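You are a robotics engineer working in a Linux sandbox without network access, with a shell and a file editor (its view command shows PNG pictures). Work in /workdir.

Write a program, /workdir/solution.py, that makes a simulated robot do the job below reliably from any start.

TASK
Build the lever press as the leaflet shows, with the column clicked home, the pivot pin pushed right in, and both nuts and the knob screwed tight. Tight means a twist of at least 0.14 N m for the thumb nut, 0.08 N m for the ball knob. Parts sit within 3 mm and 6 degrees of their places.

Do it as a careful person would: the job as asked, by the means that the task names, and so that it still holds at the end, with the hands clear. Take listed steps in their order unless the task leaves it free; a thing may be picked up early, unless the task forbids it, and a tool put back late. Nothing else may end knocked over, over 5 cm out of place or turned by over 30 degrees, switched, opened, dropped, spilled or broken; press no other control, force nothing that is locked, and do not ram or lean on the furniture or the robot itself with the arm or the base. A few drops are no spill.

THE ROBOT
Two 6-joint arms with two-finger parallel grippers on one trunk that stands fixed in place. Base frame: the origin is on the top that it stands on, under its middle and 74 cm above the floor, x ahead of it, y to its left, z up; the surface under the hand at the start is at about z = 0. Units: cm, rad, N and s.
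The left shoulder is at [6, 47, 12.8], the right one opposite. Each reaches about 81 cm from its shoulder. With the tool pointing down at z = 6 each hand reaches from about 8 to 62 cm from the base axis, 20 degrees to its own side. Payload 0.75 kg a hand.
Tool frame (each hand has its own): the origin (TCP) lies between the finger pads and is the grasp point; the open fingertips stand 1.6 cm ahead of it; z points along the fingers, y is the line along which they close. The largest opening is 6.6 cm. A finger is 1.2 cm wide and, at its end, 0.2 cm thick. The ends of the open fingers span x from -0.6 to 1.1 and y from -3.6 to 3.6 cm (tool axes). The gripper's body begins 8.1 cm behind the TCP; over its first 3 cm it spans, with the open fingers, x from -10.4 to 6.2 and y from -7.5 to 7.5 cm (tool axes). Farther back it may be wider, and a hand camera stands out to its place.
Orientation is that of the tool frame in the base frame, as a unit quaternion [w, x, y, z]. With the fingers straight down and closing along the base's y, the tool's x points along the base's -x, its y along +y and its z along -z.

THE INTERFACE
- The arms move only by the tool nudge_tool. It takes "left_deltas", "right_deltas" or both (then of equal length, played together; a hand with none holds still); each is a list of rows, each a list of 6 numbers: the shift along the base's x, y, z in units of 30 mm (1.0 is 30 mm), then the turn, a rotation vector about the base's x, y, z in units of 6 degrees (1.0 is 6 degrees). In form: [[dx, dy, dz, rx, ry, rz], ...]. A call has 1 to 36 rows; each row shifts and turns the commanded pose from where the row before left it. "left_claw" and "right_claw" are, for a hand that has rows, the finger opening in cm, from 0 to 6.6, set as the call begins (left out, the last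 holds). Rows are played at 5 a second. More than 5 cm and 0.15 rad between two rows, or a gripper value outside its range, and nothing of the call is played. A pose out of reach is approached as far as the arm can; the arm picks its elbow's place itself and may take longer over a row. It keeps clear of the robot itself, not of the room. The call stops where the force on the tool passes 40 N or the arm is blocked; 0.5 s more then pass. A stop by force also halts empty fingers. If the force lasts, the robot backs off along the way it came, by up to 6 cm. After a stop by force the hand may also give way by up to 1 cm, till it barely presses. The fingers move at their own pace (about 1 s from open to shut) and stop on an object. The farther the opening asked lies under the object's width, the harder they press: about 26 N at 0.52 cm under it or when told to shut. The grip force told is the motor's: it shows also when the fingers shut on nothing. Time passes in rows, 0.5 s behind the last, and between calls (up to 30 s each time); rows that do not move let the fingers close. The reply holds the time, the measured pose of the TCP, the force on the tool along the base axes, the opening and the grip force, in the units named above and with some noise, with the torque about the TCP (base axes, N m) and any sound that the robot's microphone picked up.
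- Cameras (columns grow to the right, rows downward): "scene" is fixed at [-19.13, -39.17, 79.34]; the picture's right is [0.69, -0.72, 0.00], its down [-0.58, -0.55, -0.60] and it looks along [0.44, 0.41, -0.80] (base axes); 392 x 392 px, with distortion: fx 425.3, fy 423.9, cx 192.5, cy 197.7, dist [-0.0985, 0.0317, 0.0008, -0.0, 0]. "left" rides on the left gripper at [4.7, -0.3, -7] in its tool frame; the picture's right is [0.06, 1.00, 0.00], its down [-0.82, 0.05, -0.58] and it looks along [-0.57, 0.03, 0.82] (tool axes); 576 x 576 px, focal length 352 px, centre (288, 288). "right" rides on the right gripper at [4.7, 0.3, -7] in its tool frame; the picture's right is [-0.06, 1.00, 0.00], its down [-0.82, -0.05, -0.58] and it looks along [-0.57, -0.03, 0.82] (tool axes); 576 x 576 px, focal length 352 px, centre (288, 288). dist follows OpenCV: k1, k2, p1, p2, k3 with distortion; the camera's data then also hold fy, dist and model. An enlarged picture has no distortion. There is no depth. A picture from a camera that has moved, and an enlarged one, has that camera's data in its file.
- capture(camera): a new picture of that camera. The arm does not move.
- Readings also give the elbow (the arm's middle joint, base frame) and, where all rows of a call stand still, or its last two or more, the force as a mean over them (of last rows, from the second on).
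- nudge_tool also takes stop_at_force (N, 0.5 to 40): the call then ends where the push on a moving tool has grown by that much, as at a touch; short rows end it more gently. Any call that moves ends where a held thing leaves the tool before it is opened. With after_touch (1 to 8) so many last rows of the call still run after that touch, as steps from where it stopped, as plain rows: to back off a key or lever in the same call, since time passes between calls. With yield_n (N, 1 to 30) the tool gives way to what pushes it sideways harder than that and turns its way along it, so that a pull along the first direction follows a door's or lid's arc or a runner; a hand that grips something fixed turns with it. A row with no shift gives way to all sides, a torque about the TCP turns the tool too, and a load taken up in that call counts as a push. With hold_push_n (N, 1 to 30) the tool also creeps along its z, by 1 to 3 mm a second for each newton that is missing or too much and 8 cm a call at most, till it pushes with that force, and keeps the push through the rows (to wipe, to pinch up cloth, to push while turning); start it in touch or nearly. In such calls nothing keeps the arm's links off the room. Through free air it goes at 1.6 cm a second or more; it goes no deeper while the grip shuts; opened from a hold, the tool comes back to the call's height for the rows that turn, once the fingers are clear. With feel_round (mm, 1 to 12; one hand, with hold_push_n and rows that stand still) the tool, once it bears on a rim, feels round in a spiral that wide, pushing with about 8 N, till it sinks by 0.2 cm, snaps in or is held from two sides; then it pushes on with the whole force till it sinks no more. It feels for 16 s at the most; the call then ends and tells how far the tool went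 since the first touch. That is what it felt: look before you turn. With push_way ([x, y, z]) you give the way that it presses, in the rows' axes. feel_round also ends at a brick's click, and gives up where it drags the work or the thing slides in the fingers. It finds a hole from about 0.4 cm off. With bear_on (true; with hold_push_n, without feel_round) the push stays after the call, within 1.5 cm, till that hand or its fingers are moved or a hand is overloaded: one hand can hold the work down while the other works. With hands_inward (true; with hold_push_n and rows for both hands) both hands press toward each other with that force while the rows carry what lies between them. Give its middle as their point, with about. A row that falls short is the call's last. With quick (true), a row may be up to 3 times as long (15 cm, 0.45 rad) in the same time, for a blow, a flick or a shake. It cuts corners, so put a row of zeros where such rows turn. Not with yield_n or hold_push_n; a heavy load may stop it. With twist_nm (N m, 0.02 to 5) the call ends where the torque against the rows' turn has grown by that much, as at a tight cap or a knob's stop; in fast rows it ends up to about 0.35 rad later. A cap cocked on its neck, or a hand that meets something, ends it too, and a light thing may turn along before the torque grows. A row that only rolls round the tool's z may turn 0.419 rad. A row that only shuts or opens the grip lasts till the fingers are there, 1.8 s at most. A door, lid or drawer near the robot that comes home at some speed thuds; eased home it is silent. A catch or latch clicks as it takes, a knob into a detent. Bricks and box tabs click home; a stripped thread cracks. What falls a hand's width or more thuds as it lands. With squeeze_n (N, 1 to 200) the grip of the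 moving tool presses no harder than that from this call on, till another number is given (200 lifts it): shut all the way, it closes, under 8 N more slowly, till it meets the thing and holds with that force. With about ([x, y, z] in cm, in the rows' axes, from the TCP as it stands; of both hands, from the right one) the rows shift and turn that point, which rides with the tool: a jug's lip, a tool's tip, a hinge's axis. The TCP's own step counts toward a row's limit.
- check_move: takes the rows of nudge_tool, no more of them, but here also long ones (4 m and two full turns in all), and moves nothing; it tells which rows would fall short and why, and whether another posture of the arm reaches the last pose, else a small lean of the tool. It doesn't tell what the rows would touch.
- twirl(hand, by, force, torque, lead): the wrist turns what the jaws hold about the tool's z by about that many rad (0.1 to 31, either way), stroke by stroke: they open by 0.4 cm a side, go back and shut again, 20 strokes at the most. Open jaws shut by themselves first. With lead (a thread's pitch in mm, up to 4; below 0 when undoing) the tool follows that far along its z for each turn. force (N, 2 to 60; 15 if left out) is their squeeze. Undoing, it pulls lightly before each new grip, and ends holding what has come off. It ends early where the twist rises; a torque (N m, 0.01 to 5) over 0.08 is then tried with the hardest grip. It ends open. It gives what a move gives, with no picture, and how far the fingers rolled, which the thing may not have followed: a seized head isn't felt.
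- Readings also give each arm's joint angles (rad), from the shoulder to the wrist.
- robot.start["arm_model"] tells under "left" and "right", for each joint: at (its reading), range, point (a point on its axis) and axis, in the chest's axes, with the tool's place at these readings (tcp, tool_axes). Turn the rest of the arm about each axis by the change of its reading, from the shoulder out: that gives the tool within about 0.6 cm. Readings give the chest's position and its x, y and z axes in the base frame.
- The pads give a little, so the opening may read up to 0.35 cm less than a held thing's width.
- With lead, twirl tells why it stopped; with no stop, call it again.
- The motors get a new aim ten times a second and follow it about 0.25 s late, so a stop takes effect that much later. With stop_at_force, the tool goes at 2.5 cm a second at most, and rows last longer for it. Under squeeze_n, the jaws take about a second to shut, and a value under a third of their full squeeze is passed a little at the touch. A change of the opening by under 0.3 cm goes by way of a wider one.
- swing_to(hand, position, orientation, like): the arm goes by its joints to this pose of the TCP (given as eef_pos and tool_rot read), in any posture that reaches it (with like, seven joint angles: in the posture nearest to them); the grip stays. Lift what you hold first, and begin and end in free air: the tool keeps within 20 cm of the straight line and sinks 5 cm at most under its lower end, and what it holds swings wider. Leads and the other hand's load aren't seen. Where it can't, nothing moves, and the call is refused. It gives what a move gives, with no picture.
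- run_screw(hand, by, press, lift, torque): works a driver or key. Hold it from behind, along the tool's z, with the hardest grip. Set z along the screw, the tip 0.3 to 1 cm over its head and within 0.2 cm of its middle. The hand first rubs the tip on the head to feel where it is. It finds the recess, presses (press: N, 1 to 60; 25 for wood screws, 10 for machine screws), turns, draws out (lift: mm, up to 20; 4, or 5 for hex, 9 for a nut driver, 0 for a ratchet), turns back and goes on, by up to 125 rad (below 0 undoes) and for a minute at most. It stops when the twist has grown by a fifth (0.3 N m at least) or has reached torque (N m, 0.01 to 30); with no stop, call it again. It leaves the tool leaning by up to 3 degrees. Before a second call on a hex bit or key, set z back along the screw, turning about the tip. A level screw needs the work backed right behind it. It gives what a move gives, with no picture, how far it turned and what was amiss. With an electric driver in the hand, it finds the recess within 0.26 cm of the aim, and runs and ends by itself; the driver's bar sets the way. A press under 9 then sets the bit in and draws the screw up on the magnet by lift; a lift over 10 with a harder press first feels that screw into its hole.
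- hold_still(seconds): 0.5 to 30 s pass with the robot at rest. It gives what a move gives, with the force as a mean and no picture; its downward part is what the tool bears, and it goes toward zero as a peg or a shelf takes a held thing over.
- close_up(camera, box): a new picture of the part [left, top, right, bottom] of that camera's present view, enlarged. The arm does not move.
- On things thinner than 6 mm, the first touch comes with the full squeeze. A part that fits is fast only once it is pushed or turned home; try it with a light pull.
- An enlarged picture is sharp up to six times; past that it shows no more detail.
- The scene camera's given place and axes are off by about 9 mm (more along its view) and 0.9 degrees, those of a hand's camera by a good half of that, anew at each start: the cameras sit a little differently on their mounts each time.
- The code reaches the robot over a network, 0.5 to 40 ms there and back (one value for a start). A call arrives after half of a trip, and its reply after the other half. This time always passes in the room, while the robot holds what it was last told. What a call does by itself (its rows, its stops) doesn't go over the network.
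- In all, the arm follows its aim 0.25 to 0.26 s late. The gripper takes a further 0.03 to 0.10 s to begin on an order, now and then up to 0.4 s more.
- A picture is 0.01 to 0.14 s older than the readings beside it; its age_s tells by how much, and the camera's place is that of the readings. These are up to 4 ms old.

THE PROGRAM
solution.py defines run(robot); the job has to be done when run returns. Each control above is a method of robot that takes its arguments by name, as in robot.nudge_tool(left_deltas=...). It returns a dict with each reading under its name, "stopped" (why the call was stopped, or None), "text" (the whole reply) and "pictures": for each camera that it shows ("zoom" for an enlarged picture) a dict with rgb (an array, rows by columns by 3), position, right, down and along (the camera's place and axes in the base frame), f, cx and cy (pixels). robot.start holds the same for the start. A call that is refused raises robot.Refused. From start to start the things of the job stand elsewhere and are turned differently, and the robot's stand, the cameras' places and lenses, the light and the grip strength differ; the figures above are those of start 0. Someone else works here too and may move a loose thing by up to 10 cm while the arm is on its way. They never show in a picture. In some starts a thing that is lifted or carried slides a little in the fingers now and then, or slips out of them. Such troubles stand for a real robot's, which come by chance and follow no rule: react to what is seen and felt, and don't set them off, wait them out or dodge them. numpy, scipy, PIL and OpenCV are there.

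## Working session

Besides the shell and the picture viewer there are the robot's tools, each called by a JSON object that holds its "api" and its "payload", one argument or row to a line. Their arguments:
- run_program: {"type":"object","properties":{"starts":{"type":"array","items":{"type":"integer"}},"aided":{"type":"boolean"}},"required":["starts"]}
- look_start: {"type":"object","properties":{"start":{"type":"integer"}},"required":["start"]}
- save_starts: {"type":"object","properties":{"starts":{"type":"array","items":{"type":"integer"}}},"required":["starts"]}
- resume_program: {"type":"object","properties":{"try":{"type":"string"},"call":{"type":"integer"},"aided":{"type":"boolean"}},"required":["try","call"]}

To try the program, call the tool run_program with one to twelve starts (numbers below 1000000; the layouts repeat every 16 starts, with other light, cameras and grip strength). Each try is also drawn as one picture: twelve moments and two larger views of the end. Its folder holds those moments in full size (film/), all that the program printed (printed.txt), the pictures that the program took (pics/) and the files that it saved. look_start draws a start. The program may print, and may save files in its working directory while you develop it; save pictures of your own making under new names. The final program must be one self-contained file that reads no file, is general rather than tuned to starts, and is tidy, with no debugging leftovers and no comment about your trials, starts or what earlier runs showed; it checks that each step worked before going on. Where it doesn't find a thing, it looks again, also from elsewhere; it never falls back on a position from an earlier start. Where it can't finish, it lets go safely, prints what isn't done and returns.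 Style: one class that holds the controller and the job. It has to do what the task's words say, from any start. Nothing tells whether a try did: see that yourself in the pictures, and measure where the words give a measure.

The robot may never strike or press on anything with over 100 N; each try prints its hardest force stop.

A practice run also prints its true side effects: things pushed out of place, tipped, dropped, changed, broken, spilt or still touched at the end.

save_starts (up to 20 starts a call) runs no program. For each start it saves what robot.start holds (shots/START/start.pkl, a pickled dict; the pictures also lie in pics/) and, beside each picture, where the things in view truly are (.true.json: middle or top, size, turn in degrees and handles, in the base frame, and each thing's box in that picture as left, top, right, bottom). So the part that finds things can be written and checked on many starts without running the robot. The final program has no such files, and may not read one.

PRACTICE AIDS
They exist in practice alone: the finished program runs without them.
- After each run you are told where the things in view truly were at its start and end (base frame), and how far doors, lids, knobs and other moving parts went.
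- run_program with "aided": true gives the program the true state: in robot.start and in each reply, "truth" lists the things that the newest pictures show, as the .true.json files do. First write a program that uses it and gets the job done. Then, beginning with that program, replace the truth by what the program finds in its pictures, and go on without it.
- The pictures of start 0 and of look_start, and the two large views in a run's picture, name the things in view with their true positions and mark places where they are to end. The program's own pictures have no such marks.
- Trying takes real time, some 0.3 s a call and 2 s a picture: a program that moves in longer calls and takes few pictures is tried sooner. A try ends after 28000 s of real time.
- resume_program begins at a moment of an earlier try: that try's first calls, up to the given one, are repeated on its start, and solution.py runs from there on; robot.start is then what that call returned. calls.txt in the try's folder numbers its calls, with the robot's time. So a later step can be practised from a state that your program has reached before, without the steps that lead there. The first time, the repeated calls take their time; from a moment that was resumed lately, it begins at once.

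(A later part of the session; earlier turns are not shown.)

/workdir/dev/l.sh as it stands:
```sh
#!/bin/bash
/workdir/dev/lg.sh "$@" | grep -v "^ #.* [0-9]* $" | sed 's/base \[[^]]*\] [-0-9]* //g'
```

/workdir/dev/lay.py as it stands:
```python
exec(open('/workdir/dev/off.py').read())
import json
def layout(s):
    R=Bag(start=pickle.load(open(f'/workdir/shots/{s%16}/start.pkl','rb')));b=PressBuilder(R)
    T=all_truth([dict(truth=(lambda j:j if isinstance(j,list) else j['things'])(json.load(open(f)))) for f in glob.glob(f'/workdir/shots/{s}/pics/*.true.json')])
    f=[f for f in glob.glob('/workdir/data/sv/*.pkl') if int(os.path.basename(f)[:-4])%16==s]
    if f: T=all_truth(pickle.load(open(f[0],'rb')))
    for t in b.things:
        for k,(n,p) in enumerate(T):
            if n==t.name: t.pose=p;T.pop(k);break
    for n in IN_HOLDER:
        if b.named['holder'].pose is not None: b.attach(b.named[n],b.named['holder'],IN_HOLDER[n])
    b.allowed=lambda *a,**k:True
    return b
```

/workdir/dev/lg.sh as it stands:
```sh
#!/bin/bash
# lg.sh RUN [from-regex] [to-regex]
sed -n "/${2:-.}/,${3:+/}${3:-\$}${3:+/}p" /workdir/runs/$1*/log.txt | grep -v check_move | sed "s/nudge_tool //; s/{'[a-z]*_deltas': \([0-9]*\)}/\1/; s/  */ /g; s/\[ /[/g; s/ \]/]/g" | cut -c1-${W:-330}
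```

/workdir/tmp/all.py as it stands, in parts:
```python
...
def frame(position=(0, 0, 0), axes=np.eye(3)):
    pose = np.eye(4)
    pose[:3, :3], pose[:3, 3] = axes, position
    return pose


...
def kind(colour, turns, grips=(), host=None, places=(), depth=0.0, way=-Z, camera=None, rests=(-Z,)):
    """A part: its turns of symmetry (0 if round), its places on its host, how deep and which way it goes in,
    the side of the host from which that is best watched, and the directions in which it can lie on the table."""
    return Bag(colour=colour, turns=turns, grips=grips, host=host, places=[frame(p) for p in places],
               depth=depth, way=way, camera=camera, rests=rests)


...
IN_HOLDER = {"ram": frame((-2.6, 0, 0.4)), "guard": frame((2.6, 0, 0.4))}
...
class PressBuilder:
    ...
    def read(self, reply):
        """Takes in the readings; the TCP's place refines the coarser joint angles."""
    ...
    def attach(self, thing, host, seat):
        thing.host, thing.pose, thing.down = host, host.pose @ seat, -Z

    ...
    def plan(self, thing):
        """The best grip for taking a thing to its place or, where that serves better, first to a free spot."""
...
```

View /workdir/tmp/a.png

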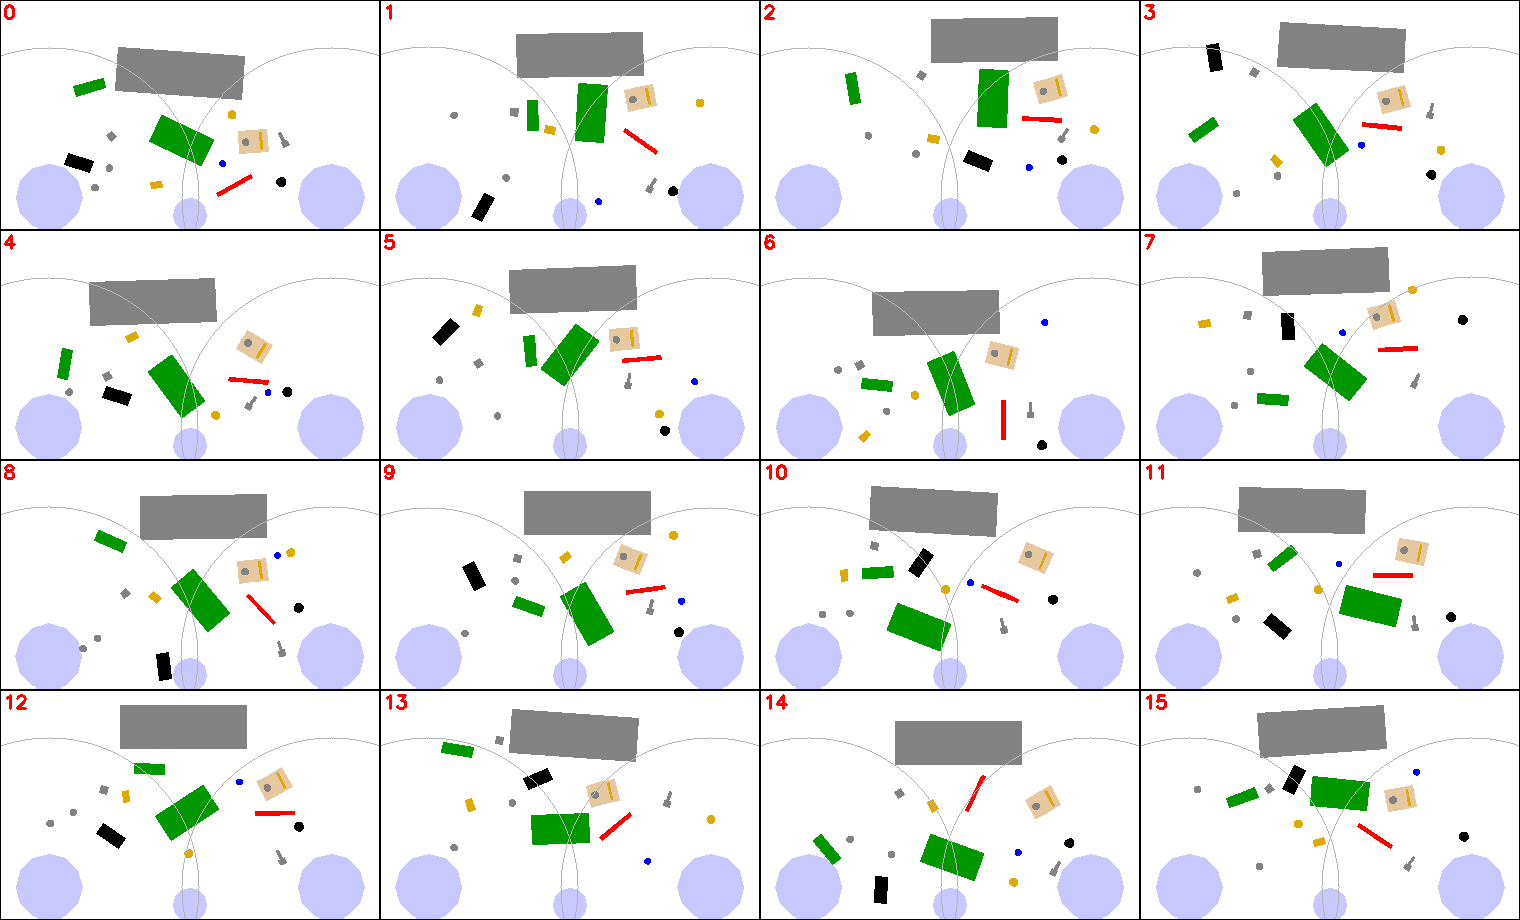

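```bash
cd /workdir && cat > tmp/t.py <<'E'
exec(open('/workdir/dev/lay.py').read())
for s in map(int,sys.argv[1:]):
  for d in ((0,0),(-2,-3),(-4,-6)):
    b=layout(s);B=b.named['base'];B.pose=frame([*d,0])@B.pose;out=[];cl=b.clearings
    for t in b.things:
        if not t.kind.host: continue
        b.clearings=(lambda t:[]) if t.name in IN_HOLDER else cl
        if t.pose is not None and t.name in('guard','ram','knob','pin','lever','head'):
            try: p=b.plan(t);out.append(t.name+':%s%s%.1f/%.1f'%(p.arm.name[0],'' if p.stop is None else '>',p.cost,p.hold.cost))
            except Setback: out.append(t.name+':--')
        b.attach(t,b.named[t.kind.host],t.seat)
    print(s,d,' '.join(out))
E
(python3 tmp/t.py 0 3 4 5 > tmp/o1.txt & python3 tmp/t.py 10 12 13 > tmp/o2.txt; wait); cat tmp/o1.txt tmp/o2.txt | sed 's/\/0.0//g'; dev/l.sh 016 | tail -25 | cut -c1-160
```

```text
0 (0, 0) guard:-- head:l>3.3 ram:l6.5/4.7 lever:r3.6/0.8 pin:r2.1/0.1 knob:r>3.1
0 (-2, -3) guard:r3.2 head:l>2.9 ram:r4.3/0.8 lever:r2.3 pin:r1.9/0.1 knob:r>3.1
0 (-4, -6) guard:r2.3 head:l>2.8 ram:r2.4 lever:r7.7/3.1 pin:r1.8/0.1 knob:r>3.3
3 (0, 0) guard:r5.6/3.1 head:l0.6 ram:r6.3/3.1 lever:r4.1/1.7 pin:r2.4/0.7 knob:r>5.0
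3 (-2, -3) guard:r3.0 head:l1.9/0.8 ram:r3.2/1.7 lever:r2.9/0.8 pin:r2.0/0.1 knob:r>6.6
3 (-4, -6) guard:r2.3 head:l>2.9 ram:r2.3/0.8 lever:r1.7 pin:r1.9/0.1 knob:--
4 (0, 0) guard:r4.5/1.7 head:l>3.0 ram:r6.2/3.1 lever:r4.3/1.7 pin:r2.4/0.7 knob:r>2.7
4 (-2, -3) guard:r2.6 head:l>2.6 ram:r3.1/1.7 lever:r2.5 pin:r2.1/0.1 knob:r>3.5
4 (-4, -6) guard:r2.3 head:l>3.7 ram:r1.9 lever:r1.9 pin:r2.0/0.1 knob:r>2.8
5 (0, 0) guard:r2.5 head:l2.7/1.7 ram:r5.7/3.1 lever:r>5.5 pin:r>8.9/0.1 knob:r>3.1
5 (-2, -3) guard:r2.2 head:l>3.7 ram:r4.1/1.7 lever:r1.9 pin:r8.5/2.4 knob:r>4.0
5 (-4, -6) guard:r2.1 head:l>3.4 ram:r1.6 lever:r1.6 pin:r7.5/1.6 knob:r1.2
10 (0, 0) guard:r2.3 head:l0.1 ram:r4.7/3.1 lever:r>3.5 pin:r>4.2/0.1 knob:r>2.6
10 (-2, -3) guard:r2.3 head:l0.1 ram:r4.4/3.1 lever:r>3.5 pin:r>4.2/0.1 knob:r0.6
10 (-4, -6) guard:r2.2 head:l0.1 ram:r2.9/1.7 lever:r>3.5 pin:r>4.2/0.1 knob:r0.3
12 (0, 0) guard:r2.2 head:l0.6 ram:r4.7/3.1 lever:r4.4/1.7 pin:r4.3/2.4 knob:--
12 (-2, -3) guard:r2.1 head:l1.2/0.8 ram:r3.2/1.7 lever:r2.3 pin:r2.9/0.7 knob:r0.5
12 (-4, -6) guard:r2.1 head:l1.7/0.8 ram:r1.8 lever:r1.7 pin:r2.2/0.7 knob:r0.3
13 (0, 0) guard:r5.7/4.7 head:l1.7/0.8 ram:l4.8/3.1 lever:r3.6/1.7 pin:r2.1/0.1
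13 (-2, -3) guard:r3.2 head:l2.3/0.8 ram:r3.4/1.7 lever:r4.6/1.7 pin:r1.9/0.1
13 (-4, -6) guard:r2.3 head:l3.0/1.7 ram:r2.5 lever:r5.3/3.1 pin:r1.9/0.1
 #49 r t=94 4 [20.04 -6.91 3.14] F [-1.6 -3. 3.7] w 4.36 33.5 
 #50 r t=97 13 [18.07 -4.66 3.11] F [-2.1 -12.5 4.4] w 4.46 33.3 
 TRUTH base {'centre': [23.3, -1.6, 1.9], 'yaw': 32.0, 'tilt': 0, 'foot_top_z': [0.0, 3.8]}
want [24.49 -1.93 -0.] 22.509456287630123 lag [-12.5 8.39 -15.31 -14.9 7.55 99.24]
 #52 r t=100 13 [17.79 -1.66 3.07] F [-3.1 -19.6 1.] w 4.5 32.8 
 TRUTH base {'centre': [23.4, -1.5, 1.9], 'yaw': 4.0, 'tilt': 0, 'foot_top_z': [0.0, 3.8]}
want [24.49 -1.93 -0.] -7.490543712369875 lag [-14.04 18.52 -34.89 -11.27 29.24 86.3]
 #54 r t=103 13 [17.64 -4.78 3.07] F [4.1 28.6 -6.6] w 4.54 33.4 
 TRUTH base {'centre': [23.3, -4.8, 1.9], 'yaw': 2.0, 'tilt': 0, 'foot_top_z': [0.0, 3.8]}
want [24.49 -5.93 -0.] -7.490543712369875 lag [-19.54 7.61 -15.08 -20.64 42.87 51.89]
 #56 r t=106 13 [17.68 -8.89 3.09] F [3.6 27.3 -7.] w 4.54 33.3 
 TRUTH base {'centre': [23.3, -8.9, 1.9], 'yaw': 2.0, 'tilt': 0, 'foot_top_z': [0.0, 3.8]}
want [24.49 -9.93 -0.] -7.490543712369875 lag [-18.51 9.5 -16.91 -22.14 40.22 44.76]
 #58 r t=109 13 [20.28 -9.02 3.12] F [-19.7 -12.6 0.3] w 4.5 33.0 
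 TRUTH base {'centre': [25.9, -9.5, 1.9], 'yaw': -2.0, 'tilt': 0, 'foot_top_z': [0.0, 3.8]}
want [28.49 -9.93 -0.] -7.490543712369875 lag [-39.24 11.76 -21.71 -38.68 9.61 4.11]
 #60 r t=112 13 [24.11 -8.81 3.13] F [-24.1 -15. 1.5] w 4.46 32.8 
 TRUTH base {'centre': [29.7, -9.7, 1.9], 'yaw': -4.0, 'tilt': 0, 'foot_top_z': [0.0, 3.8]}
want [32.49 -9.93 -0.] -7.490543712369875 lag [-37.74 10.32 -21.1 -45.04 3.42 -8.85]
 #62 r t=116 13 [26.53 -3.83 3.09] F [-11.8 -28.6 3.5] w 4.42 33.1 
 TRUTH base {'centre': [31.2, -6.5, 1.9], 'yaw': -24.0, 'tilt': 0, 'foot_top_z': [0.0, 3.8]}
want [32.49 -5.93 -0.] -27.490543712369874 lag [-7.88 16.7 -33.95 -9.49 14.46 24.49]
 #64 r t=118 4 [26.53 -3.47 3.21] F [-5.9 -13.8 1.9] w 6.61 0.1 
 #65 r t=120 12 [25.83 -3.21 11.03] F [3.4 5. -6.5] w 6.61 0.0 
 TRUTH base {'centre': [31.2, -6.5, 1.9], 'yaw': -24.0, 'tilt': 0, 'foot_top_z': [0.0, 3.8]}
```

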